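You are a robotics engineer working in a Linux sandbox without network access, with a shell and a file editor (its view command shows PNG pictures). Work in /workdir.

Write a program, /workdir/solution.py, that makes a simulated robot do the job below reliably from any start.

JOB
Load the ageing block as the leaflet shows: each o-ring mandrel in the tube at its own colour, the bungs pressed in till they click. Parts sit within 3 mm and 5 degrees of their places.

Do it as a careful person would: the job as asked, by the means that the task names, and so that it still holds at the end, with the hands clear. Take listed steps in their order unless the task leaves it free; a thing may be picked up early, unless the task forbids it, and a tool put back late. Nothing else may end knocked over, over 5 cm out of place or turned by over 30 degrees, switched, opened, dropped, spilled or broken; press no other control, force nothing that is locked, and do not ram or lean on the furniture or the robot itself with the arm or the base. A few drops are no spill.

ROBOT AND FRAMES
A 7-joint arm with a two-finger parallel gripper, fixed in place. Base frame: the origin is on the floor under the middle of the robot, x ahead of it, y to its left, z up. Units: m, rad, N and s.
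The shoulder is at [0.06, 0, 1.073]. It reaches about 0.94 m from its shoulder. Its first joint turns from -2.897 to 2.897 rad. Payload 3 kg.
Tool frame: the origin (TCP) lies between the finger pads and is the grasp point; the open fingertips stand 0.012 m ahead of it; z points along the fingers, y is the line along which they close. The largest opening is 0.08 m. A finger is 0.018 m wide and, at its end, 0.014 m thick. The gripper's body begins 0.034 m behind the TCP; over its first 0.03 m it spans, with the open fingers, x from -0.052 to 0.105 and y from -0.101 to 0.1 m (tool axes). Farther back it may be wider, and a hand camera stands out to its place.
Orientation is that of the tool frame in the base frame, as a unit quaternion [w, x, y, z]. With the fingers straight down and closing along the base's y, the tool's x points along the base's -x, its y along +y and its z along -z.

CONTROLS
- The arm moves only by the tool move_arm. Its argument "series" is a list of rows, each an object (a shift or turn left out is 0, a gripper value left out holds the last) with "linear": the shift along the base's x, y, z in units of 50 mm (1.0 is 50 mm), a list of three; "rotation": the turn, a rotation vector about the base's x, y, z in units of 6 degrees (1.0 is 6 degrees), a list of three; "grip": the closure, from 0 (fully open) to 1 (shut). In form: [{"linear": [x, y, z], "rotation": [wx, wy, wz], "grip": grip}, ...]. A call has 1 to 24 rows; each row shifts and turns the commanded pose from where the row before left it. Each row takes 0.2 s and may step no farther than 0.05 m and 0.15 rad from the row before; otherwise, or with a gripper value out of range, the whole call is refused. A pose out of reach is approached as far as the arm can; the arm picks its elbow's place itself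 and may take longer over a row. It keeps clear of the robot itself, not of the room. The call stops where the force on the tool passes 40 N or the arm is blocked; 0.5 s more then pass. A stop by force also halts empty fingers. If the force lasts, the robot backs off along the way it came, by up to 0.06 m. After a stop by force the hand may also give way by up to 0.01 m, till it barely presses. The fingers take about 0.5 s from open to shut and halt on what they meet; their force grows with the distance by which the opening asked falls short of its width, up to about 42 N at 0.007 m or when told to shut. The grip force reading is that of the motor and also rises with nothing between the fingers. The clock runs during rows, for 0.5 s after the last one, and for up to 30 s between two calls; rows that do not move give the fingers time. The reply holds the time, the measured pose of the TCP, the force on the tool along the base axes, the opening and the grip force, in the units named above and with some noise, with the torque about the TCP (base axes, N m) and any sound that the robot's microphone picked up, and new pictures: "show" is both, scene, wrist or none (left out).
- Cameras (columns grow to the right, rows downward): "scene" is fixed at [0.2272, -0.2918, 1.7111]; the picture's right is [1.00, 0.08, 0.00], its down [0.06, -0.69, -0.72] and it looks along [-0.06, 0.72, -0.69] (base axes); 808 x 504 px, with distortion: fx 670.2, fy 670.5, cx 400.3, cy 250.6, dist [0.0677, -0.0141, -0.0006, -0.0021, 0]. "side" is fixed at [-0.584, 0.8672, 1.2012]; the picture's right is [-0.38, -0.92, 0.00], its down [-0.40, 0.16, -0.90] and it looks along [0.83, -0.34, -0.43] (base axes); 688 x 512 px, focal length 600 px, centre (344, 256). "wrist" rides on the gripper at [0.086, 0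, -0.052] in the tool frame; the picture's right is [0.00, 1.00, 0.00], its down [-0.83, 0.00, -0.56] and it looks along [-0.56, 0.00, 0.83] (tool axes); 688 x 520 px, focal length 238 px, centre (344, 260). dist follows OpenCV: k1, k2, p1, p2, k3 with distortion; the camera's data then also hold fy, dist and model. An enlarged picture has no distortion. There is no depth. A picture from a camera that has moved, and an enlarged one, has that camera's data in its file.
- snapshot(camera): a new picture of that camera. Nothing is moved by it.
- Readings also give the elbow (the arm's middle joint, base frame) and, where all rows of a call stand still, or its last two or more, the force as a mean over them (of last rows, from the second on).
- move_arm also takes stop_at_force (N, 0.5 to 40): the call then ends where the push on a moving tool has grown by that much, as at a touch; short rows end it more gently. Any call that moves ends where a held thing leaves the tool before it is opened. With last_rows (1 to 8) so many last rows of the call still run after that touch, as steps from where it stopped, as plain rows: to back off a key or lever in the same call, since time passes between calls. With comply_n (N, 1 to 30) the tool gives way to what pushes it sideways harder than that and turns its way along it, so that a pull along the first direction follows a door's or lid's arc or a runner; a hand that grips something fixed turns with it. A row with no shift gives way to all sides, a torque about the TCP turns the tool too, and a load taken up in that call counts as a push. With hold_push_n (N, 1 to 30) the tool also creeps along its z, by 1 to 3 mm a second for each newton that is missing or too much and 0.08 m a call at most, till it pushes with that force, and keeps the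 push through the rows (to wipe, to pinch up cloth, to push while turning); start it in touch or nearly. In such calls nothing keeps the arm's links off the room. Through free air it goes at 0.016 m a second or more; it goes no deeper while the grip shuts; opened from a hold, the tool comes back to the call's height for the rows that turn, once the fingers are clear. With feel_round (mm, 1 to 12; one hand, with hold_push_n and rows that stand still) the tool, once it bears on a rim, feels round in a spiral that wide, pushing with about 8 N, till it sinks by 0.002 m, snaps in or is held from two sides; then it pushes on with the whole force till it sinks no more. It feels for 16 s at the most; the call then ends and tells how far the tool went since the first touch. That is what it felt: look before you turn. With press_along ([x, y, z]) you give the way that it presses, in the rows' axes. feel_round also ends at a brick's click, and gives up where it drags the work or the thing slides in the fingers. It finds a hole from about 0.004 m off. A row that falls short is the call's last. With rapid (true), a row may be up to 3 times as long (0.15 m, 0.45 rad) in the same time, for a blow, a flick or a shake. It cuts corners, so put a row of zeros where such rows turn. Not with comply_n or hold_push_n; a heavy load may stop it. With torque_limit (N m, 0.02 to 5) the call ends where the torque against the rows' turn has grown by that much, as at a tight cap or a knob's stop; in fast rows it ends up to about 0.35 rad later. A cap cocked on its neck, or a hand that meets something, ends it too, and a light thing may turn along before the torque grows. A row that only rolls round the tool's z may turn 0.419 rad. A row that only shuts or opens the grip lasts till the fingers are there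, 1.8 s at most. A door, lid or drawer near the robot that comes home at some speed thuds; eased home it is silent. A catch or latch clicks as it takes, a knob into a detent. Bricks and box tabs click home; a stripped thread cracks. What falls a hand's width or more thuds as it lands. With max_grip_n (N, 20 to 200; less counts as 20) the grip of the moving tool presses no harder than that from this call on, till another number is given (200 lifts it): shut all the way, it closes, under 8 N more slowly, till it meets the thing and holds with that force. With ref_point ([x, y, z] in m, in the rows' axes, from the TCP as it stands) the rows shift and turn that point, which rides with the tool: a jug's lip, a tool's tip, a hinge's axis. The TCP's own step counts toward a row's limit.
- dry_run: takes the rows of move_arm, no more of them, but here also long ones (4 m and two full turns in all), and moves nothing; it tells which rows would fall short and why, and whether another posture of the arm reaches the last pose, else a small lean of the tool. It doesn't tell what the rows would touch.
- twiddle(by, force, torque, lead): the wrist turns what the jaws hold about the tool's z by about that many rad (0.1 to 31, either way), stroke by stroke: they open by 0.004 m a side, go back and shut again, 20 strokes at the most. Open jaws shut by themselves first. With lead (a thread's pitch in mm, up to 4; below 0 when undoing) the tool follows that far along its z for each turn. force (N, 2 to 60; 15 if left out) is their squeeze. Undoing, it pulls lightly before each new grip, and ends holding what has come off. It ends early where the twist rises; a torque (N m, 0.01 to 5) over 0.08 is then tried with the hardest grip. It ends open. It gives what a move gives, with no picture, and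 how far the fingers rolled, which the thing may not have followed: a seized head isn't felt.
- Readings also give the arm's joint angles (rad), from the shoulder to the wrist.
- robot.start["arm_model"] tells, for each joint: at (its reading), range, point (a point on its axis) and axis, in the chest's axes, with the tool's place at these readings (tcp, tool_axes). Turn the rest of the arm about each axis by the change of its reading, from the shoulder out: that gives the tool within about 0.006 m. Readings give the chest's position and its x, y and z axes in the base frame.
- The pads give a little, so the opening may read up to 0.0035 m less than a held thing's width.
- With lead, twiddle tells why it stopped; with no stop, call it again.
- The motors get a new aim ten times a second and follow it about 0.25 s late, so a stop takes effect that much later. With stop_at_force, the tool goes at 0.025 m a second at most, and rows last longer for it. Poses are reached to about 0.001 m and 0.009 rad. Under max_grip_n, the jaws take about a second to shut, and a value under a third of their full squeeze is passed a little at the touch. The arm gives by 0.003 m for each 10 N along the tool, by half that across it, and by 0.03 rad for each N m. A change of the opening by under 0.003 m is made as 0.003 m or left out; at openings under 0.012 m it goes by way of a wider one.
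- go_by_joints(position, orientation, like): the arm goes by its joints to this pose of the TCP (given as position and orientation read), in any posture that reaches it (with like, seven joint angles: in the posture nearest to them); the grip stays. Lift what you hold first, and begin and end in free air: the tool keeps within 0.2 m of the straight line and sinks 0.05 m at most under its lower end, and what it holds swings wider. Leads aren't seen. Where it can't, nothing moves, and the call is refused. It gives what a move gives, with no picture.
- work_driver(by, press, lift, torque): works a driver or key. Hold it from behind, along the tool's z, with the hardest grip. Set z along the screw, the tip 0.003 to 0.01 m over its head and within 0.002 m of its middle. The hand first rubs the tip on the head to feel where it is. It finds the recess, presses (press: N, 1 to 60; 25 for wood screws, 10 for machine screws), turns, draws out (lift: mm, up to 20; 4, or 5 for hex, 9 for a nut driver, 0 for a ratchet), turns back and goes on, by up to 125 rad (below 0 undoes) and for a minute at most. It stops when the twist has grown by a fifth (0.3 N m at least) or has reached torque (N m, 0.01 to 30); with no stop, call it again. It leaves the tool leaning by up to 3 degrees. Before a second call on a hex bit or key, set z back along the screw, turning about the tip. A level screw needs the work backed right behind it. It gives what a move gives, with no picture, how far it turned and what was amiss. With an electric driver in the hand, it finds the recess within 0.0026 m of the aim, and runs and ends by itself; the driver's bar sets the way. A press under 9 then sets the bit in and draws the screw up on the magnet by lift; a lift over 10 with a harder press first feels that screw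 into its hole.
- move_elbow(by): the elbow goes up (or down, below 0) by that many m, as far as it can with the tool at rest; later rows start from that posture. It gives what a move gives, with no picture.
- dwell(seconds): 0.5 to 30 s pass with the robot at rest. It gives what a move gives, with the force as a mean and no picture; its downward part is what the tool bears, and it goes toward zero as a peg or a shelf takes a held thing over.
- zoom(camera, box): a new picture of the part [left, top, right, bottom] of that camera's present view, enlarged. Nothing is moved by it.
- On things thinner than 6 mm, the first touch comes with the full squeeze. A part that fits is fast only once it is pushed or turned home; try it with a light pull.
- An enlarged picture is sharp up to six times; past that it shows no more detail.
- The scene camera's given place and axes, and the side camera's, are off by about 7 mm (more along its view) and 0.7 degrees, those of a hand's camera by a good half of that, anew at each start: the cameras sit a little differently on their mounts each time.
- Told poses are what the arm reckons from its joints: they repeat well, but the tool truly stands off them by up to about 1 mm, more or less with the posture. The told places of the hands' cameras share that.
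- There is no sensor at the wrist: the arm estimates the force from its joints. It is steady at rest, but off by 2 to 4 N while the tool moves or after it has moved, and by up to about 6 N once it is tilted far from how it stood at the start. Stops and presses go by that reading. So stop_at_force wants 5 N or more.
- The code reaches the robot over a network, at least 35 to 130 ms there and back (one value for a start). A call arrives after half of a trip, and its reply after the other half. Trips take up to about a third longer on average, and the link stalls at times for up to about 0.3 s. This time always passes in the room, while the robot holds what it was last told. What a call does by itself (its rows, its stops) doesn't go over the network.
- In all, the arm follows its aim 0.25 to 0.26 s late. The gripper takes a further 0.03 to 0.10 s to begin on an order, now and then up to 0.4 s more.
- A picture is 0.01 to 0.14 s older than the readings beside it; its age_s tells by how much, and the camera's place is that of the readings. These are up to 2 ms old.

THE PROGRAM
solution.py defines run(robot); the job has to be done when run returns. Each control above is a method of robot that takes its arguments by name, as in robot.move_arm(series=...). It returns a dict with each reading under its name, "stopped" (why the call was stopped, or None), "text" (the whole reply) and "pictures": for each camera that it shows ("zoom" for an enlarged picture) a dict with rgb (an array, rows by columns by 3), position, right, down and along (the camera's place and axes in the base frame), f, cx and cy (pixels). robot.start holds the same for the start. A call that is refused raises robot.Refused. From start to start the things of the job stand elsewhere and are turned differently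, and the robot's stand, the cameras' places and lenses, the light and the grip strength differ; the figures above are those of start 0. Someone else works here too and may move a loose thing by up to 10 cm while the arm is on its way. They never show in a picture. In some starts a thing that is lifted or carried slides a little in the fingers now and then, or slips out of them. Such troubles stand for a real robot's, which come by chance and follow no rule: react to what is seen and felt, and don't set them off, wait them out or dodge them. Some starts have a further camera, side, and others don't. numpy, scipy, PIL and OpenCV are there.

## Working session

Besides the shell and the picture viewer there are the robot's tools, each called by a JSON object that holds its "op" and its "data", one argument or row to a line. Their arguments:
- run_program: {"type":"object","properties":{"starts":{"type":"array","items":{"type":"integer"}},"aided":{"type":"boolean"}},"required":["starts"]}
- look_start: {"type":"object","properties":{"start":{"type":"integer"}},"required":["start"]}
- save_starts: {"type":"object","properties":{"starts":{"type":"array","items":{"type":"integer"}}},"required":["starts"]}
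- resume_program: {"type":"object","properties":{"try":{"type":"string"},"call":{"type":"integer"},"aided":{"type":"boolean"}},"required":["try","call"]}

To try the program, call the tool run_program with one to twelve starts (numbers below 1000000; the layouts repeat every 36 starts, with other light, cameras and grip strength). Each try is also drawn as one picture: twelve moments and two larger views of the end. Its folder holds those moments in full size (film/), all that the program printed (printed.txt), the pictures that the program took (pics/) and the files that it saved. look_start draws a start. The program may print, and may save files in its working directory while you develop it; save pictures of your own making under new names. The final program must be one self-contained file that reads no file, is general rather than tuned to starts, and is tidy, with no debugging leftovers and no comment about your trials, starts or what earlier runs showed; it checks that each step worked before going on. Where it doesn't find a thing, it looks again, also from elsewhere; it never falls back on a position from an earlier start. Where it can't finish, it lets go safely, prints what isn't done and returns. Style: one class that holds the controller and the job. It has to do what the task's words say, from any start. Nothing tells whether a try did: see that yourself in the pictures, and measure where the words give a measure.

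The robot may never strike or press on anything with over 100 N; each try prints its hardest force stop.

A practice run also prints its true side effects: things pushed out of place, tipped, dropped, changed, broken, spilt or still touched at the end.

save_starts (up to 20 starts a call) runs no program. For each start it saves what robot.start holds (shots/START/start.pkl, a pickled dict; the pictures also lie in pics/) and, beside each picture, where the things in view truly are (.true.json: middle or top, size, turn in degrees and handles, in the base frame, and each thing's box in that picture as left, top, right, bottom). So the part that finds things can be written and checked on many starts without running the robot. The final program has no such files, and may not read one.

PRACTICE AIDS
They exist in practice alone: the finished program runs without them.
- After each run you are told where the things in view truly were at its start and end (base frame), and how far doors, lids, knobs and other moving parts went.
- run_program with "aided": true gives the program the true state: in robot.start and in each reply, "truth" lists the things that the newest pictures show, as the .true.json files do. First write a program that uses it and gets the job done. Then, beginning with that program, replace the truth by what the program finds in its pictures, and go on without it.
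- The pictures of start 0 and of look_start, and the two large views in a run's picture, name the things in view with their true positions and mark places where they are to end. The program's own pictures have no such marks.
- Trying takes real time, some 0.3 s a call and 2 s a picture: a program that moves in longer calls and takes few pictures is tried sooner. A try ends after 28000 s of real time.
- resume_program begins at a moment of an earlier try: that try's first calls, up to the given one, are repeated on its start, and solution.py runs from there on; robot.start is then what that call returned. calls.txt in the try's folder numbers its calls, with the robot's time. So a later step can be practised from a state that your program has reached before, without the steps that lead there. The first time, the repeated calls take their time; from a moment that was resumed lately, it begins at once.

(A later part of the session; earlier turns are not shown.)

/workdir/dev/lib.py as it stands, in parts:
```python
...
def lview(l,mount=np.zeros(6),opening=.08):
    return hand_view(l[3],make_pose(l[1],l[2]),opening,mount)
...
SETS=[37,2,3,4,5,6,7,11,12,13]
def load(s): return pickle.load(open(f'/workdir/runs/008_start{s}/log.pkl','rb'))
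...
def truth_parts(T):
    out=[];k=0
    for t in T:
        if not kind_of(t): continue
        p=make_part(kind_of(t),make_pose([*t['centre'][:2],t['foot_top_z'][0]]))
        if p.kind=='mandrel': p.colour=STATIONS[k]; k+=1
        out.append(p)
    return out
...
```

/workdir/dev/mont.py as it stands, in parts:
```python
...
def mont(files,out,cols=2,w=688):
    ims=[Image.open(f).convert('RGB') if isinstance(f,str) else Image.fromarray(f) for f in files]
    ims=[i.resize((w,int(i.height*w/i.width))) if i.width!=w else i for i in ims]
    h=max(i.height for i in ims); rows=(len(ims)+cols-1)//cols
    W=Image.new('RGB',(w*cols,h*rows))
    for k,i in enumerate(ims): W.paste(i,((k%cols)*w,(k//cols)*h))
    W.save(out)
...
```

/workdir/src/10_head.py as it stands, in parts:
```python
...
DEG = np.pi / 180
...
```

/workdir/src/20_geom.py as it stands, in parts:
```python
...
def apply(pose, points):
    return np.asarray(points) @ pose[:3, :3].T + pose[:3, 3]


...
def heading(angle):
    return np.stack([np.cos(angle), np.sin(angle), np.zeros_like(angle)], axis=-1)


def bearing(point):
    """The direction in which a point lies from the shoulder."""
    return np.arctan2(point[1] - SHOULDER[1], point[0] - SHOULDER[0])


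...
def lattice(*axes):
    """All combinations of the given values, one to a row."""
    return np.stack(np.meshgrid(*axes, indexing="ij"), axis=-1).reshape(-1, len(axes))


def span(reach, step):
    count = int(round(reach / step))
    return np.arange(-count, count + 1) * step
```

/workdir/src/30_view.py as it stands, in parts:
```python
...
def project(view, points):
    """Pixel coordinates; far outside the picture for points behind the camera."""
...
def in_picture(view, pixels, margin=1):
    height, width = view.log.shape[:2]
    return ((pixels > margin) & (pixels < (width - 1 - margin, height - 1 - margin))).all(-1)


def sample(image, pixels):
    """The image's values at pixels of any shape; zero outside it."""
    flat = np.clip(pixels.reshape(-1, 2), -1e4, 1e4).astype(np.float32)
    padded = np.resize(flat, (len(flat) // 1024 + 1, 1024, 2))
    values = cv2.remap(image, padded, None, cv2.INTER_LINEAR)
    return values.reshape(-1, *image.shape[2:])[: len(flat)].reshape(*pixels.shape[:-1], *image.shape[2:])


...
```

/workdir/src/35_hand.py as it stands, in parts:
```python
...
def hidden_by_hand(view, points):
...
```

```bash
cd /workdir && cat src/40_edges.py src/45_partfit.py
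```

```text
def make_edges(points, along, outward, tint, weight):
    """Edge samples: place, direction, the side to which the tint fades (no tint: any contrast)."""
    count = len(points)
    return Record(points=np.asarray(points, float), along=np.broadcast_to(along, (count, 3)),
                  outward=np.broadcast_to(outward, (count, 3)), tint=np.broadcast_to(tint, (count, 3)),
                  weight=np.broadcast_to(weight, (count,)))


def join_edges(groups):
    return Record(**{key: np.concatenate([vars(group)[key] for group in groups]) for key in vars(groups[0])})


def some_edges(edges, keep):
    return Record(**{key: value[keep] for key, value in vars(edges).items()})


def block_edges(holes=range(4)):
    """The borders of the patches and of the given holes."""
    dark = unit(TINTS["black"])
    steps = np.linspace(-0.42, 0.42, 9)[:, None]
    radial = heading(np.arange(24) * 15 * DEG)
    groups = []
    for index, x in enumerate(STATION_X):
        for outward in heading(np.arange(4) * 90 * DEG):
            along = np.cross(UP, outward)
            points = (outward / 2 + steps * along) * [*PATCH_SIZE, 0] + [x, PATCH_Y, 0]
            groups.append(make_edges(points, along, outward, dark, 1.0))
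        if index in holes:
            groups.append(make_edges(radial * HOLE_RADIUS + [x, HOLE_Y, 0], np.cross(UP, radial), radial, dark, 0.5))
    return join_edges(groups)


def edge_normals(view, edges, pose):
    """Where the edges lie in the picture, and their outward normals there."""
    pixels = project(view, apply(pose, edges.points))
    along = unit(project(view, apply(pose, edges.points + 1e-4 * edges.along)) - pixels)
    normals = along[:, ::-1] * [1, -1]
    outward = project(view, apply(pose, edges.points + 1e-4 * edges.outward)) - pixels
    return pixels, normals * np.where((outward * normals).sum(-1, keepdims=True) < 0, -1, 1)


def contrast(view, blur, pixels, normals, tint):
    """The colour step across and along the expected edges, at a blur given in pixels."""
    blur = round(max(blur, 0.8) * 4) / 4
    if blur not in view.slopes:
        smooth = cv2.GaussianBlur(view.log, (0, 0), blur)
        gain = np.hypot(blur, 1.0) * 2.5 / 8
        view.slopes[blur] = [cv2.Sobel(smooth, -1, *order, scale=gain) for order in ((1, 0), (0, 1))]
    right, down = (sample(slope, pixels) for slope in view.slopes[blur])
    nx, ny = normals[..., :1].astype(np.float32), normals[..., 1:].astype(np.float32)
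    tinted = tint.any(-1)
    steps = []
    for step in (-right * nx - down * ny, right * ny - down * nx):
        steps.append(np.where(tinted, np.einsum("...c,...c", step, tint.astype(np.float32)),
                              0.4 * np.sqrt(np.einsum("...c,...c", step, step))))
    return np.maximum(steps[0], 0), steps[1]


def edge_support(view, edges, poses, blur):
    """For each of some nearby poses, the share of the edges that the picture bears out."""
    middle = poses[len(poses) // 2]
    _, normals = edge_normals(view, edges, middle)
    blur = blur / pixel_size(view, apply(middle, edges.points.mean(0)))
    shares = []
    for chunk in np.array_split(poses, len(poses) // 500 + 1):
        pixels = project(view, edges.points @ chunk[:, :3, :3].transpose(0, 2, 1) + chunk[:, None, :3, 3])
        across, along = contrast(view, blur, pixels, normals, edges.tint)
        shares.append(across**2 / (across**2 + 4 * along**2 + 0.04**2) @ edges.weight)
    return np.concatenate(shares) / edges.weight.sum()


def find_edges(view, edges, pose, reach):
    """The nearest strong edge within reach of each sample: pixels, normals and trust."""
    pixels, normals = edge_normals(view, edges, pose)
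    size = pixel_size(view, apply(pose, edges.points.mean(0)))
    reach = max(reach / size, 1.5)
    steps = np.arange(-np.ceil(reach) - 1, np.ceil(reach) + 2)
    line = pixels[:, None] + steps[:, None] * normals[:, None]
    across, along = contrast(view, 0.2 * MM / size, line, normals[:, None], edges.tint[:, None])
    before, here, after = across[:, :-2], across[:, 1:-1], across[:, 2:]
    trust = (here >= before) * (here > after) * here**2 / (here**2 + 4 * along[:, 1:-1] ** 2 + 0.05**2)
    best = (np.sqrt(here) * trust * np.exp(-((steps[1:-1] / reach) ** 2))).argmax(1)
    before, here, after, trust = (values[np.arange(len(best)), best] for values in (before, here, after, trust))
    offset = steps[1:-1][best] + np.clip(0.5 * (after - before) / (2 * here - before - after + 1e-9), -0.5, 0.5)
    trust = trust * edges.weight * in_picture(view, pixels, reach + 2)
    return pixels + offset[:, None] * normals, normals, trust


def shifted(pose, pivot, twists):
    """The pose moved by each twist: a shift, and a turn about the pivot."""
    moves = np.tile(np.eye(4), (len(twists), 1, 1))
    moves[:, :3, :3] = Rotation.from_rotvec(twists[:, 3:]).as_matrix()
    moves[:, :3, 3] = twists[:, :3] + pivot - moves[:, :3, :3] @ pivot
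    return moves @ pose


def snap_to_edges(view, edges, pose, pivot, freedoms, reach):
    """Refines a pose; each row of `freedoms` is a twist of about the size that may be needed."""
    start, amounts = pose, np.zeros(len(freedoms))
    size = pixel_size(view, pivot)
    for reach in np.geomspace(reach, 0.4 * MM, 4):
        found, normals, trust = find_edges(view, edges, pose, reach)
        scale = max(0.3 * reach, 0.4 * size)
        for _ in range(3):
            trials = shifted(start, pivot, (amounts + np.eye(len(amounts) + 1, len(amounts), -1) * 1e-3) @ freedoms)
            gaps = np.array([((project(view, apply(trial, edges.points)) - found) * normals).sum(1) for trial in trials])
            gaps *= size
            slopes = (gaps[1:] - gaps[0]) * 1e3
            weighted = slopes * trust / (1 + (gaps[0] / scale) ** 2) ** 2 / (0.7 * MM) ** 2
            amounts = amounts - np.linalg.solve(weighted @ slopes.T + np.eye(len(amounts)), weighted @ gaps[0] + amounts)
        pose = shifted(start, pivot, amounts[None] @ freedoms)[0]
    return pose


def shift_along(direction, amount):
    return np.r_[np.asarray(direction) * amount, 0.0, 0.0, 0.0]


def turn_about(axis, amount):
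    return np.r_[0.0, 0.0, 0.0, np.asarray(axis) * amount]


def fit_pose(view, edges_at, pose, sweep, freedoms, step=1 * MM):
    """Searches the twists in `sweep` round a pose and refines the best: (pose, edge support)."""
    edges = edges_at(pose)
    if len(edges.points) < 20:
        return pose, 0.0
    pivot = apply(pose, edges.points.mean(0))
    poses = shifted(pose, pivot, sweep)
    sparse = some_edges(edges, slice(None, None, len(edges.points) // 200 + 1))
    support = edge_support(view, sparse, poses, 0.5 * step)
    ends = edges.points[[edges.points[:, 2].argmin(), edges.points[:, 2].argmax()]]
    places = (ends @ poses[:, :3, :3].transpose(0, 2, 1) + poses[:, None, :3, 3])
    pixels = project(view, places)
    best = (pose, 0.0)
    for _ in range(3):
        index = support.argmax()
        if support[index] <= 0:
            break
        edges = edges_at(poses[index])
        if len(edges.points) >= 20:
            pivot = apply(poses[index], edges.points.mean(0))
            fitted = snap_to_edges(view, edges, poses[index], pivot, freedoms, 1.2 * step)
            best = max(best, (fitted, edge_support(view, edges, fitted[None], 0.25 * MM)[0]), key=lambda pair: pair[1])
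        support[np.abs(pixels - pixels[index]).max((1, 2)) * pixel_size(view, pivot) < 1.5 * step] = 0
    return best


LEVEL_FREEDOMS = np.array([shift_along([1, 0, 0], 3 * MM), shift_along([0, 1, 0], 3 * MM)])


def level_sweep(reach, step=1 * MM):
    return lattice(span(reach, step), span(reach, step), *[[0.0]] * 4)


def fit_block(view, pose, reach, holes=range(4), loose=False):
    """The block's pose from a picture; `loose` also frees its height, for an uncalibrated camera."""
    edges = block_edges(holes)
    edges = some_edges(edges, in_picture(view, project(view, apply(pose, edges.points)), 4)
                       & ~hidden_by_hand(view, apply(pose, edges.points)))
    step = max(reach / 8, 1 * MM)
    sweep = lattice(span(reach, step), span(reach, step), [0], [0], [0], span(reach * 4, step * 8))
    freedoms = [*LEVEL_FREEDOMS, turn_about(UP, 2 * DEG)] + [shift_along(UP, 5 * MM)] * loose
    return fit_pose(view, lambda _: edges, pose, sweep, np.array(freedoms), step * (1 + loose))


def calibrate(views, poses):
    """The camera's mount correction and the block's pose, from views of the block and its pose in each."""
    edges = block_edges()
    first = make_pose(np.median([pose[:3, 3] for pose in poses], axis=0), poses[0][:3, :3])
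    prior = np.array([4 * MM] * 3 + [0.7 * DEG] * 3 + [20 * MM] * 3 + [3 * DEG])

    def unpack(values):
        values = values * prior
        return values[:6], make_pose(values[6:9] + first[:3, 3], UP * values[9]) @ make_pose([0, 0, 0], first[:3, :3])

    def gaps(values):
        mount, block = unpack(values)
        result = []
        for view, (found, normals, trust) in zip(views, sightings):
            aim_view(view, mount)
            gap = ((project(view, apply(block, edges.points)) - found) * normals).sum(1)
            result.append(gap * np.sqrt(trust) * pixel_size(view, block[:3, 3]) / (0.5 * MM))
        return np.concatenate(result + [values])

    values = np.zeros(len(prior))
    for reach in (1.5 * MM, 1 * MM, 0.6 * MM):
        sightings = []
        for view, pose in zip(views, poses):
            found, normals, trust = find_edges(view, edges, pose, reach)
            sightings.append((found, normals, trust * ~hidden_by_hand(view, apply(pose, edges.points))))
        values = least_squares(gaps, values, loss="soft_l1", f_scale=0.5).x
        mount, block = unpack(values)
        poses = [block] * len(views)
        for view in views:
            aim_view(view, mount)
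    return mount, block


def make_part(kind, pose, colour=None):
    """`station` is set once the part is in the block."""
    return Record(kind=kind, colour=colour, pose=pose, station=None)


def axis_point(part, height):
    return apply(part.pose, [0, 0, height])


def middle_of(part):
    return axis_point(part, KINDS[part.kind].length / 2)


def tilt_of(pose):
    return np.arccos(np.clip(pose[2, 2], -1, 1))


@functools.cache
def section(kind):
    """A part's cross-section as a mask, by height and radius in steps of 0.1 mm, slightly shrunk."""
    corners = np.array([corner[:2] for corner in KINDS[kind].profile]) * 10 + [0, 10]
    mask = cv2.fillPoly(np.zeros((900, 200), np.uint8), [np.round(corners).astype(np.int32)], 1)
    return cv2.erode(mask, np.ones((5, 5), np.uint8)).astype(bool)


def meets_part(kind, points, rays):
    """Which rays, from points in the part's frame, run into the part."""
    ways = points[:, None] + unit(rays)[:, None] * np.geomspace(0.6 * MM, 50 * MM, 40)[:, None]
    rows = np.clip(ways[..., 2] * 1e4 + 10.5, 0, 899).astype(int)
    columns = np.clip(np.hypot(ways[..., 0], ways[..., 1]) * 1e4 + 0.5, 0, 199).astype(int)
    return section(kind)[rows, columns].any(1)


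def part_edges(part, eye):
    """The edges of a part that show from an eye given in the part's frame."""
    profile = KINDS[part.kind].profile
    corners = np.array([corner[:2] for corner in profile]) * MM
    tints = [np.array(TINTS[part.colour if corner[2] == "own" else corner[2]]) for corner in profile]
    runs = unit(np.diff(corners, axis=0))
    distance, towards = np.hypot(*eye[:2]) + 1e-9, np.arctan2(eye[1], eye[0])
    grazing = corners[:-1, 0] * runs[:, 1] + (eye[2] - corners[:-1, 1]) * runs[:, 0]
    outlines, creases = [], []

    def swept(section_points, radial):
        return radial * section_points[..., :1] + UP * section_points[..., 1:]

    for index, run in enumerate(runs):
        length = np.linalg.norm(corners[index + 1] - corners[index])
        if abs(grazing[index]) < abs(run[1]) * distance and length > 2 * MM and run[1] > 0:
            shares = np.linspace(0.08, 0.92, int(length / (1.5 * MM)) + 1)[:, None]
            for side in (-1, 1):
                radial = heading(towards + side * np.arccos(grazing[index] / (run[1] * distance)))
                points = swept(corners[index] + shares * length * run, radial)
                outlines.append(make_edges(points, swept(run, radial), radial, unit(tints[index]), 1.0))
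        if index == 0:
            continue
        angles = np.linspace(-np.pi, np.pi, max(int(corners[index, 0] / (0.22 * MM)), 28), endpoint=False)
        radial = heading(towards + angles)
        points, along = swept(corners[index], radial), np.cross(UP, radial)
        before, after = (runs[i, 1] * distance * np.cos(angles) > grazing[i] for i in (index - 1, index))
        bend = runs[index - 1, 0] * run[1] - runs[index - 1, 1] * run[0]
        rim = make_edges(points, along, swept(run, radial), unit(tints[index - 1] - tints[index]), 1.0)
        if rim.tint.any() or bend > 0.6:
            creases.append(some_edges(rim, before & after))
        if rim.tint.any() and part.kind == "tube":
            creases.append(some_edges(make_edges(points, along, UP, np.zeros(3), 0.5), ~before & ~after))
        if bend > 0:
            for facing, outward, tint in ((before & ~after, runs[index - 1], tints[index - 1]),
                                          (after & ~before, -run, tints[index])):
                outlines.append(some_edges(make_edges(points, along, swept(outward, radial), unit(tint), 1.0), facing))
    outline = join_edges(outlines)
    outline.tint[meets_part(part.kind, outline.points, outline.points - eye)] = 0
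    edges = join_edges([outline] + creases)
    if part.kind == "tube":
        return edges
    return some_edges(edges, ~meets_part(part.kind, edges.points, eye - edges.points))


def visible_edges(view, part, pose, floor=0.0, squash=1.0):
    """A part's edges in a view, leaving out those under the height `floor` or behind the hand.

    `squash` is the share of its width that the fingers leave it.
    """
    across = pose[:3, :3].T @ view.tool[:3, 1]
    shape = np.eye(3) - (1 - squash) * np.outer(across, across)
    edges = part_edges(part, np.linalg.solve(shape, apply(np.linalg.inv(pose), view.eye)))
    edges.points, edges.along = edges.points @ shape, edges.along @ shape
    points = apply(pose, edges.points)
    return some_edges(edges, (points[:, 2] > floor) & in_picture(view, project(view, points), 4)
                      & ~hidden_by_hand(view, points))


def fit_standing(view, part, reach, floor=0.0, rise=0.3 * MM, lean=0.2 * DEG):
    """An upright part's pose near where it is believed to be; `rise` and `lean` are the doubts about it."""
    freedoms = np.array([*LEVEL_FREEDOMS, shift_along(UP, rise), turn_about([1, 0, 0], lean), turn_about([0, 1, 0], lean)])
    step = max(0.8 * MM, pixel_size(view, middle_of(part)) * 1.5)
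    return fit_pose(view, lambda pose: visible_edges(view, part, pose, floor), part.pose, level_sweep(reach, step),
                    freedoms, step)


def fit_held(view, part, grip, slide):
    """The pose of a part in the fingers, near the pose `grip` in the tool frame.

    The pads leave it free to slide in their plane, here by up to `slide`, and to swing in it.
    """
    x, y, z = view.tool[:3, :3].T
    squash = min(1.0, (view.opening + 1 * MM) / KINDS["bung"].width) if part.kind == "bung" else 1.0
    twists = np.array([shift_along(x, 1.0), shift_along(z, 1.0), turn_about(y, 1.0)])
    swing = span(slide * 2 * DEG / MM, 2 * MM / KINDS[part.kind].length)
    sweep = lattice(span(slide, 1 * MM), span(slide, 1 * MM), swing) @ twists
    freedoms = np.array([*twists * [[2 * MM], [2 * MM], [3 * DEG]], shift_along(y, 0.5 * MM), turn_about(x, 0.3 * DEG)])
    return fit_pose(view, lambda pose: visible_edges(view, part, pose, squash=squash), view.tool @ grip, sweep, freedoms)
```

```bash
cd /workdir && cat dev/lib.py dev/base.py dev/mont.py lay.py; cat solution.py | tail -120
```

```text
import glob,sys,pickle
sys.path.insert(0,'/workdir'); sys.path.insert(0,'/workdir/dev')
for _f in sorted(glob.glob('/workdir/src/*.py')): exec(compile(open(_f).read(),_f,'exec'))
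from mont import mont
from lay import truth
np.set_printoptions(precision=3,suppress=True,linewidth=160)
def lview(l,mount=np.zeros(6),opening=.08):
    return hand_view(l[3],make_pose(l[1],l[2]),opening,mount)
def rgb_of(view): return np.clip(np.exp(view.log)-12+.5,0,255).astype(np.uint8)
def draw(img,view,pts,col=(255,0,255),r=1):
    for u in project(view,np.asarray(pts).reshape(-1,3)):
        if np.abs(u).max()<5000: cv2.circle(img,(int(round(u[0]*16)),int(round(u[1]*16))),int(r*16),col,-1,cv2.LINE_AA,4)
    return img
SETS=[37,2,3,4,5,6,7,11,12,13]
def load(s): return pickle.load(open(f'/workdir/runs/008_start{s}/log.pkl','rb'))
def kind_of(t): return {'ageing tube':'tube','o-ring mandrel':'mandrel','vent pipe':'pipe','bored bung':'bung'}.get(t['name'])
def truth_parts(T):
    out=[];k=0
    for t in T:
        if not kind_of(t): continue
        p=make_part(kind_of(t),make_pose([*t['centre'][:2],t['foot_top_z'][0]]))
        if p.kind=='mandrel': p.colour=STATIONS[k]; k+=1
        out.append(p)
    return out
def overlay(view,part,pose,**k):
    img=rgb_of(view); e=visible_edges(view,part,pose,**k); P=apply(pose,e.points); t=e.tint.any(1)
    draw(img,view,P[t],(255,0,255),1.3); draw(img,view,P[~t],(255,255,0),1.3); return img
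import numpy as np, cv2, pickle, time
from scipy.spatial.transform import Rotation as Rot
def toolR(yaw, lean=0.0):
    x=np.array([np.cos(yaw),np.sin(yaw),0]); z=np.array([0,0,-1.0]); y=np.cross(z,x)
    return np.column_stack([x,y,z])@Rot.from_rotvec([0,-lean,0]).as_matrix()
class Arm:
    def __init__(s,robot):
        s.r=robot; s.take(robot.start); s.log=[]
    def take(s,r):
        s.last=r
        s.p=np.array(r['position']); w,x,y,z=r['orientation']; s.R=Rot.from_quat([x,y,z,w]).as_matrix()
        return r
    def rows(s,p,R,step=0.04,turn=0.12,grip=None):
        d=np.asarray(p)-s.p; w=Rot.from_matrix(R@s.R.T).as_rotvec()
        n=max(1,int(np.ceil(max(np.linalg.norm(d)/step,np.linalg.norm(w)/turn))))
        row={'linear':(d/n/0.05).tolist(),'rotation':(np.degrees(w)/n/6).tolist()}
        if grip is not None: row['grip']=grip
        return [dict(row) for _ in range(n)]
    def go(s,p,R=None,step=0.04,grip=None,**k):
        R=s.R if R is None else R
        rows=s.rows(p,R,step,grip=grip)
        while rows:
            r=s.take(s.r.move_arm(series=rows[:24],**k)); rows=rows[24:]
            if r['stopped']: break
        print('go',np.round(p,4),'err mm',np.round((s.p-p)*1e3,1),'rot',np.round(Rot.from_matrix(R@s.R.T).as_rotvec(),4),'F',r['force'],'w',r['grip_width'],'t',r['t'],r['stopped'])
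        return r
    def grip(s,g,**k):
        r=s.take(s.r.move_arm(series=[{'grip':g}],**k)); print('grip',r['grip_width'],r['finger_force'],r['force'],r['t']); return r
    def snap(s,tag,cam='wrist'):
        r=s.r.snapshot(camera=cam); s.log.append((tag,s.p,s.R,r['pictures'][cam])); return r['pictures'][cam]
    def zoom(s,tag,cam,pic,P,rad):
        d=np.asarray(P)-pic['position']; z=d@pic['along']
        u=pic['cx']+pic['f']*(d@pic['right'])/z; v=pic['cy']+pic['f']*(d@pic['down'])/z; h=pic['f']*rad/z
        H,W=pic['rgb'].shape[:2]
        box=[max(0,u-h),max(0,v-h),min(W,u+h),min(H,v+h)]
        r=s.r.zoom(camera=cam,box=[int(round(b)) for b in box]); s.log.append((tag,s.p,s.R,r['pictures']['zoom'])); return r['pictures']['zoom']
    def save(s):
        pickle.dump(s.log,open('log.pkl','wb'))
import sys
from PIL import Image
def mont(files,out,cols=2,w=688):
    ims=[Image.open(f).convert('RGB') if isinstance(f,str) else Image.fromarray(f) for f in files]
    ims=[i.resize((w,int(i.height*w/i.width))) if i.width!=w else i for i in ims]
    h=max(i.height for i in ims); rows=(len(ims)+cols-1)//cols
    W=Image.new('RGB',(w*cols,h*rows))
    for k,i in enumerate(ims): W.paste(i,((k%cols)*w,(k//cols)*h))
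    W.save(out)
if __name__=='__main__':
    mont(sys.argv[4:],sys.argv[1],int(sys.argv[2]),int(sys.argv[3]))
import json,glob,numpy as np
def truth(i):
    out=[]
    for f in glob.glob(f'shots/{i}/pics/*.true.json'):
        for t in json.load(open(f))['things']:
            if not any(t['name']==o['name'] and np.allclose(t['centre'],o['centre'],atol=.002) for o in out): out.append(t)
    return out
if __name__=='__main__':
  for i in range(20):
    T=truth(i)
    b=[t for t in T if 'block' in t['name']][0]
    names={}
    for t in T: names.setdefault(t['name'],[]).append(t)
    print(i,b['centre'],b['yaw'],b['size'],{k[:10]:(len(v),round(min(np.hypot(t['centre'][0]-.06,t['centre'][1]) for t in v),2),round(max(np.hypot(t['centre'][0]-.06,t['centre'][1]) for t in v),2)) for k,v in names.items()})
  S=set()
  for i in range(20):
    for t in truth(i): S.add((t['name'],tuple(t['size']),tuple(t['foot_top_z']),t['tilt']))
  for s in sorted(S): print(s)


def peaks(score, floor, distance):
    """Indices of a map's local maxima over the floor, best first."""
    size = 2 * distance + 1
    tops = cv2.dilate(score.astype(np.float32), np.ones((size, size), np.uint8))
    found = np.argwhere((score.astype(np.float32) >= tops) & (score > floor))
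    kept = []
    for index in found[np.argsort(-score[tuple(found.T)])]:
        if all(np.abs(index - other).max() > distance for other in kept):
            kept.append(index)
    return kept


def block_likeness(view, poses):
    """How well the four patches stand out, each in its colour, from a pale top at each pose."""
    inside = lattice([-11 * MM, 0, 11 * MM], [-3 * MM, 3 * MM], [0.0])
    beside = lattice([-27.5 * MM, 27.5 * MM], [-3 * MM, 3 * MM], [0.0])
    patches = lattice(STATION_X, [PATCH_Y], [0.0])[:, None] + np.vstack([inside, beside])
    points = np.einsum("nij,ksj->nksi", poses[:, :3, :3], patches) + poses[:, None, None, :3, 3]
    pixels = project(view, points)
    colours = sample(view.log, pixels)
    step = colours[:, :, : len(inside)] - colours[:, :, len(inside):].mean(2, keepdims=True)
    tinted = (step * np.array([TINTS[name] for name in STATIONS])[:, None]).sum(-1)
    likeness = ramp(tinted, 0.05, 0.45) * ramp(-step.mean(-1), 0.1, 0.4)
    return (likeness.mean(2) * in_picture(view, pixels).all(2)).prod(1) ** 0.25


def spot_block(view, height):
    """The likeliest pose of the block's top in one picture, and its likeness."""
    xs = ys = span(1.0, 5 * MM)
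    cells = lattice(xs, ys, [height])
    blueness = sample(view.log, project(view, cells)) @ TINTS["blue"]
    blueness = cv2.blur(blueness.reshape(len(xs), len(ys)).astype(np.float32), (3, 3))
    blueness -= cv2.blur(blueness, (15, 15))
    spots = [np.array([xs[i], ys[j], height]) for i, j in peaks(blueness, 0.1, 3)[:40]]
    blue_patch = make_pose([-STATION_X[STATIONS.index("blue")], -PATCH_Y, 0])
    turns = np.array([make_pose([0, 0, 0], UP * yaw) @ blue_patch for yaw in np.arange(0, 360, 2) * DEG])
    best = (0.0, None)
    for spot in spots:
        poses = np.concatenate([make_pose(spot + shift) @ turns for shift in lattice(*[span(4 * MM, 4 * MM)] * 2, [0])])
        likeness = block_likeness(view, poses)
        if likeness.max() > best[0]:
            best = (likeness.max(), poses[likeness >= 0.98 * likeness.max()].mean(0))
    if best[1] is None:
        return best
    return best[0], make_pose(best[1][:3, 3], UP * np.arctan2(best[1][1, 0], best[1][0, 0]))


import numpy as np, cv2, pickle, time
from scipy.spatial.transform import Rotation as Rot
def toolR(yaw, lean=0.0):
    x=np.array([np.cos(yaw),np.sin(yaw),0]); z=np.array([0,0,-1.0]); y=np.cross(z,x)
    return np.column_stack([x,y,z])@Rot.from_rotvec([0,-lean,0]).as_matrix()
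class Arm:
    def __init__(s,robot):
        s.r=robot; s.take(robot.start); s.log=[]
    def take(s,r):
        s.last=r
        s.p=np.array(r['position']); w,x,y,z=r['orientation']; s.R=Rot.from_quat([x,y,z,w]).as_matrix()
        return r
    def rows(s,p,R,step=0.04,turn=0.12,grip=None):
        d=np.asarray(p)-s.p; w=Rot.from_matrix(R@s.R.T).as_rotvec()
        n=max(1,int(np.ceil(max(np.linalg.norm(d)/step,np.linalg.norm(w)/turn))))
        row={'linear':(d/n/0.05).tolist(),'rotation':(np.degrees(w)/n/6).tolist()}
        if grip is not None: row['grip']=grip
        return [dict(row) for _ in range(n)]
    def go(s,p,R=None,step=0.04,grip=None,**k):
        R=s.R if R is None else R
        rows=s.rows(p,R,step,grip=grip)
        while rows:
            r=s.take(s.r.move_arm(series=rows[:24],**k)); rows=rows[24:]
            if r['stopped']: break
        pass
        return r
    def grip(s,g,**k):
        r=s.take(s.r.move_arm(series=[{'grip':g}],**k)); print('grip',r['grip_width'],r['finger_force'],r['force'],r['t']); return r
    def snap(s,tag,cam='wrist'):
        r=s.r.snapshot(camera=cam); s.log.append((tag,s.p,s.R,r['pictures'][cam])); return r['pictures'][cam]
    def zoom(s,tag,cam,pic,P,rad):
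        d=np.asarray(P)-pic['position']; z=d@pic['along']
        u=pic['cx']+pic['f']*(d@pic['right'])/z; v=pic['cy']+pic['f']*(d@pic['down'])/z; h=pic['f']*rad/z
        H,W=pic['rgb'].shape[:2]
        box=[max(0,u-h),max(0,v-h),min(W,u+h),min(H,v+h)]
        r=s.r.zoom(camera=cam,box=[int(round(b)) for b in box]); s.log.append((tag,s.p,s.R,r['pictures']['zoom'])); return r['pictures']['zoom']
    def save(s):
        pickle.dump(s.log,open('log.pkl','wb'))
def run(robot):
    a=Arm(robot)
    T=list(robot.start['truth'])
    l,B=spot_block(make_view(robot.start['pictures']['scene']),.785)
    b=B[:3,3]; az=bearing(b); rb=np.hypot(b[0]-.06,b[1])
    a.go([a.p[0],a.p[1],1.05])
    def dw(): a.take(robot.dwell(seconds=0.5))
    def yawnow():
        x=a.R[:,0]; return bearing(a.p)+np.pi+wrap(np.arctan2(x[1],x[0])-bearing(a.p)-np.pi+.5)-.5
    def go(p,yaw,lean=0):
        y0=yawnow()
        if abs(yaw-y0)>2: a.go((a.p+p)/2,toolR((yaw+y0)/2,lean))
        a.go(p,toolR(yaw,lean)); dw()
    for r,d in ((.42,30),(.42,0),(.42,-30),(.6,-25),(.6,0),(.6,25)):
        t=az+d*DEG
        p=SHOULDER+heading(t)*r; p[2]=1.04
        go(p,t+np.pi); a.snap('survey')
    for d,lean,back,h in ((0,0,.03,.17),(70,0,.05,.15),(0,25,.08,.15),(-70,0,.05,.15),(0,-15,.03,.14)):
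        go(b-heading(az)*back+UP*h,az+np.pi+d*DEG,lean*DEG)
        w=a.snap('calw'); a.zoom('cal','wrist',w,b,.105)
    seen={}
    for t in T:
        c=np.array(t['centre'])
        if 'block' in t['name'] or seen.get(t['name'],0)>=(2 if 'tube' in t['name'] else 1): continue
        seen[t['name']]=seen.get(t['name'],0)+1
        far=np.hypot(c[0]-.06,c[1])>.76
        lean=25*DEG if far else 0
        a.go([a.p[0],a.p[1],.95]); 
        p=np.array([c[0],c[1],.95])-heading(bearing(c))*(.06 if far else 0)
        go(p,bearing(c)+np.pi,lean); p[2]=t['foot_top_z'][1]+.06+far*.02; p[2]=max(p[2],.86); go(p,bearing(c)+np.pi,lean)
        w=a.snap('hoverw'); a.zoom(('hover',t),'wrist',w,c,.05 if 'tube' in t['name'] else .04)
    a.log.append(('truth',T,B,None))
    a.save()
```

View /workdir/start0/pics/000_scene.png

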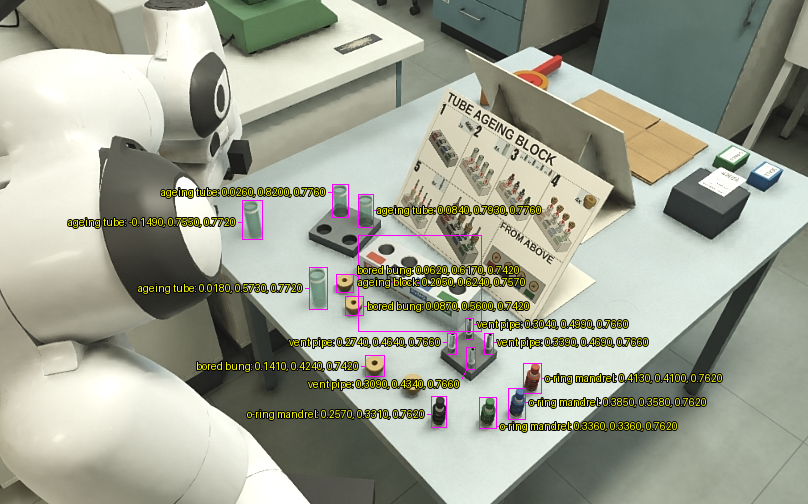

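```bash
cd /workdir && cat > dev/t9.py <<'EOF'
from lib import *
for s in (2,5):
    L=load(s)
    ims=[l[3]['rgb'] for l in L if l[0]=='survey']
    mont(ims,f'/workdir/pics/sv{s}.png',3,688)
EOF
cd dev && python3 t9.py; nproc; free -g
```

```text
2
               total        used        free      shared  buff/cache   available
Mem:               3           0           3           0           0           3
Swap:              0           0           0
```

View /workdir/pics/sv2.png

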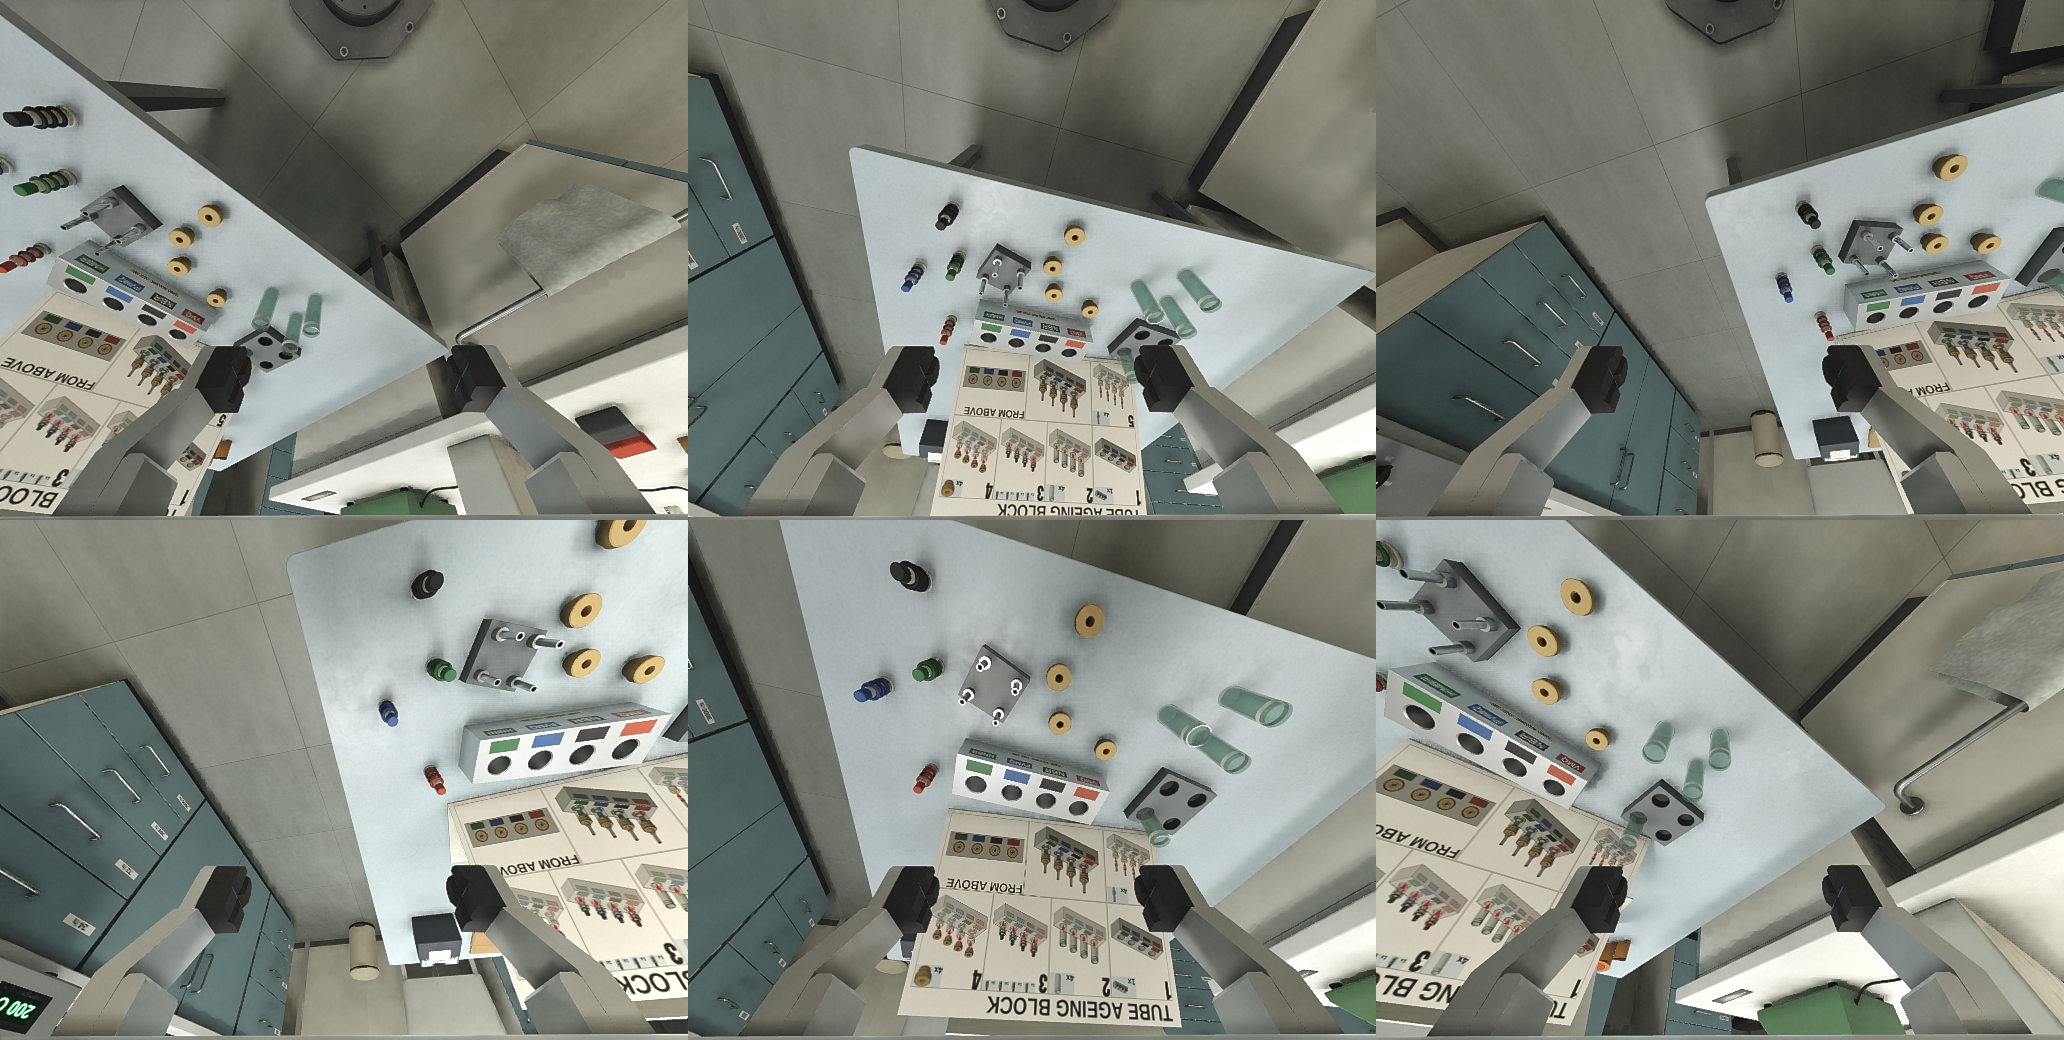

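View /workdir/pics/sv5.png

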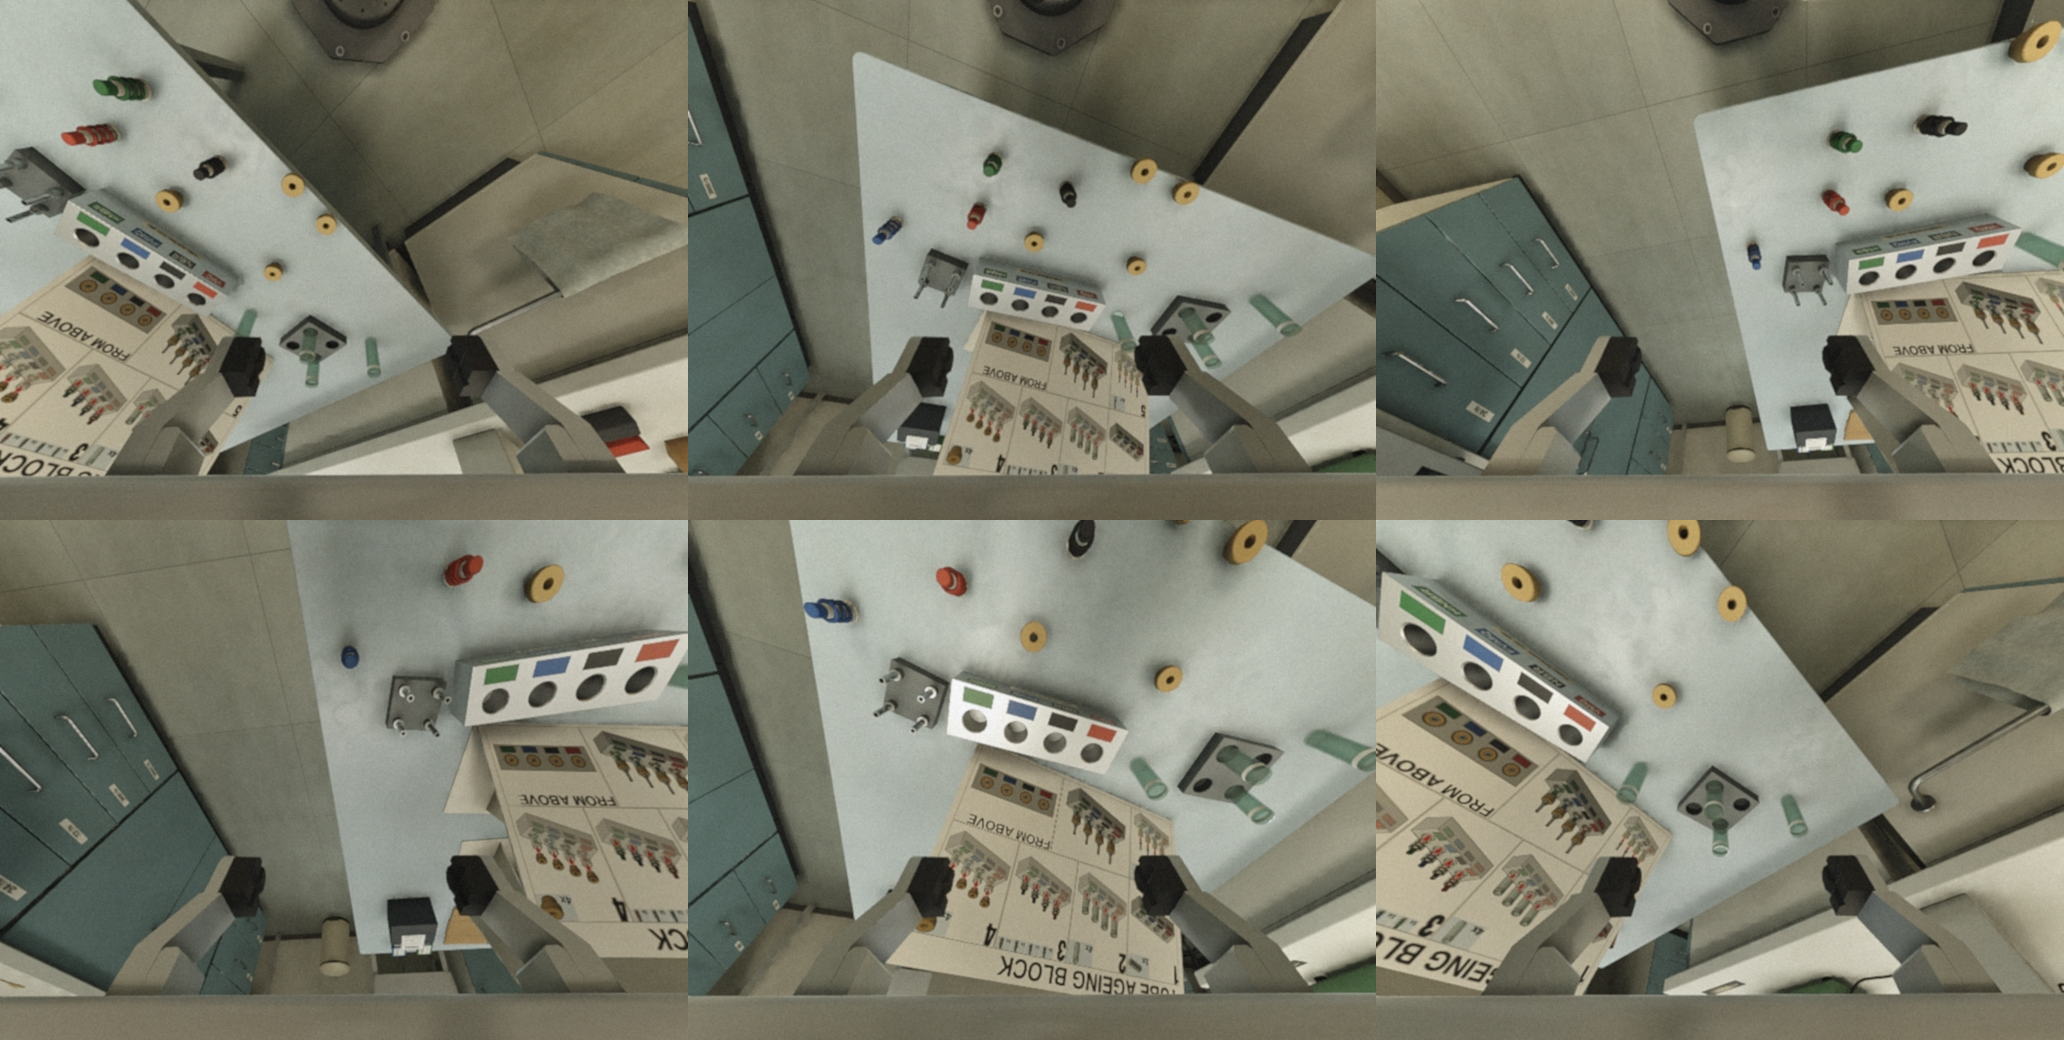

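```bash
cd /workdir/dev && cat > t10.py <<'EOF'
from lib import *
cal=pickle.load(open('cal.pkl','rb'))
A=np.array([[1,1,1],[1.5,-1.5,0],[.75,.75,-1.5]])/np.array([3,1.5,1.5])[:,None]
for s in SETS:
    L=load(s); mount,B=cal[s]
    V=[lview(l,mount) for l in L if l[0]=='survey']
    parts=truth_parts(L[-1][1])
    out={}
    refs=[]
    for v in V:
        g=lattice(span(.25,.01),span(.25,.01),[0])+[B[0,3],B[1,3],.73]-heading(bearing(B[:3,3]))*.12
        px=project(v,g); ok=in_picture(v,px)&~hidden_by_hand(v,g)
        c=sample(v.log,px[ok]); 
        b=c[:,2]-c[:,0]+c.mean(1)
        ref=np.median(c[b>np.percentile(b,55)],0); refs.append(ref)
        for p in parts:
            if p.kind=='bung': pts=heading(np.arange(8)*45*DEG)*.0105+[0,0,.024]
            elif p.kind=='mandrel': pts=lattice([0],[0],[.05,.055,.06,.063])
            elif p.kind=='tube': pts=lattice([0],[0],[.03,.04,.05])
            else: pts=lattice([0],[0],[.025,.04,.05])
            P=apply(p.pose,pts); px=project(v,P); ok=in_picture(v,px)&~hidden_by_hand(v,P)
            if ok.any(): out.setdefault(p.colour or p.kind,[]).extend(sample(v.log,px[ok])-ref)
        pp=[p for p in parts if p.kind=='pipe']
        P=np.mean([p.pose[:3,3] for p in pp],0); P[2]=.752; px=project(v,P[None])
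        if in_picture(v,px)[0]: out.setdefault('slate',[]).extend(sample(v.log,px)-ref)
    print(s,'ref',np.exp(np.mean(refs,0)).round(),np.std(refs@A.T,0))
    print('   '+'  '.join(f"{k[:5]} {np.array2string(np.median(np.array(c)@A.T,0),precision=2)}" for k,c in sorted(out.items())))
EOF
python3 t10.py
```

```text
37 ref [223. 228. 217.] [0.069 0.002 0.003]
   black [-1.08  0.06  0.09]  blue [-0.56 -0.22 -0.41]  bung [-0.18  0.15  0.41]  green [-0.62 -0.3   0.2 ]  pipe [-0.52  0.    0.04]  red [-0.51  0.61  0.53]  slate [-0.35  0.02  0.06]  tube [-0.47 -0.17  0.  ]
2 ref [198. 208. 207.] [0.065 0.002 0.002]
   black [-1.29  0.05  0.06]  blue [-0.68 -0.24 -0.46]  bung [-0.17  0.17  0.43]  green [-0.69 -0.36  0.19]  pipe [-0.47 -0.    0.02]  red [-1.21  0.74  0.55]  slate [-0.45  0.01  0.03]  tube [-0.47 -0.18 -0.  ]
3 ref [226. 239. 238.] [0.03  0.001 0.001]
   black [-1.37  0.05  0.08]  blue [-0.57 -0.2  -0.38]  bung [-0.18  0.15  0.4 ]  green [-0.58 -0.27  0.18]  pipe [-0.51 -0.    0.03]  red [-0.76  0.62  0.52]  slate [-0.36  0.02  0.05]  tube [-0.49 -0.15  0.01]
4 ref [190. 194. 193.] [0.061 0.006 0.004]
   black [-1.32  0.05  0.06]  blue [-0.65 -0.23 -0.46]  bung [-0.2   0.17  0.43]  green [-0.75 -0.38  0.19]  pipe [-0.52 -0.    0.02]  red [-0.59  0.71  0.58]  slate [-0.34  0.01  0.03]  tube [-0.48 -0.15  0.01]
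5 ref [187. 192. 181.] [0.058 0.002 0.005]
   black [-1.21  0.06  0.05]  blue [-0.73 -0.24 -0.45]  bung [-0.2   0.17  0.45]  green [-0.69 -0.35  0.21]  pipe [-0.6  -0.01  0.02]  red [-0.57  0.67  0.56]  slate [-0.43  0.01  0.04]  tube [-0.49 -0.16  0.02]
6 ref [214. 209. 193.] [0.044 0.004 0.003]
   black [-1.19  0.04  0.06]  blue [-0.58 -0.25 -0.48]  bung [-0.2   0.17  0.42]  green [-0.72 -0.4   0.21]  pipe [-0.58 -0.01  0.02]  red [-0.61  0.68  0.57]  slate [-0.38  0.02  0.03]  tube [-0.49 -0.17  0.  ]
7 ref [195. 208. 203.] [0.034 0.005 0.005]
   black [-1.14  0.04  0.06]  blue [-0.68 -0.24 -0.45]  bung [-0.2   0.17  0.43]  green [-0.78 -0.36  0.19]  pipe [-0.57 -0.03 -0.  ]  red [-0.6   0.66  0.54]  slate [-0.45 -0.    0.02]  tube [-0.46 -0.18  0.01]
11 ref [199. 223. 233.] [0.036 0.002 0.003]
   black [-1.44  0.05  0.06]  blue [-0.64 -0.21 -0.45]  bung [-0.21  0.18  0.44]  green [-0.68 -0.33  0.17]  pipe [-0.62 -0.01  0.01]  red [-0.93  0.72  0.57]  slate [-0.43  0.02  0.03]  tube [-0.46 -0.17 -0.  ]
12 ref [221. 225. 215.] [0.055 0.002 0.003]
   black [-1.1   0.06  0.08]  blue [-0.55 -0.24 -0.45]  bung [-0.2   0.17  0.43]  green [-0.87 -0.35  0.2 ]  pipe [-0.62 -0.    0.03]  red [-0.65  0.67  0.55]  slate [-0.39  0.02  0.04]  tube [-0.44 -0.16  0.01]
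13 ref [219. 213. 195.] [0.047 0.002 0.003]
   black [-1.16  0.07  0.09]  blue [-0.55 -0.18 -0.37]  bung [-0.21  0.17  0.44]  green [-1.03 -0.36  0.22]  pipe [-0.6   0.02  0.06]  red [-0.64  0.66  0.55]  slate [-0.32  0.04  0.06]  tube [-0.49 -0.14  0.03]
```

```bash
cd /workdir && python3 - <<'EOF'
import sys,glob
sys.path.insert(0,'dev')
from mont import mont
from PIL import Image
import numpy as np,pickle
ims=[]
for i in range(20):
    st=pickle.load(open(f'shots/{i}/start.pkl','rb'))
    ims.append(st['pictures']['scene']['rgb'])
mont(ims[:12],'pics/sc_a.png',4,500)
mont(ims[12:],'pics/sc_b.png',4,500)
EOF
```

```text
(no output)
```

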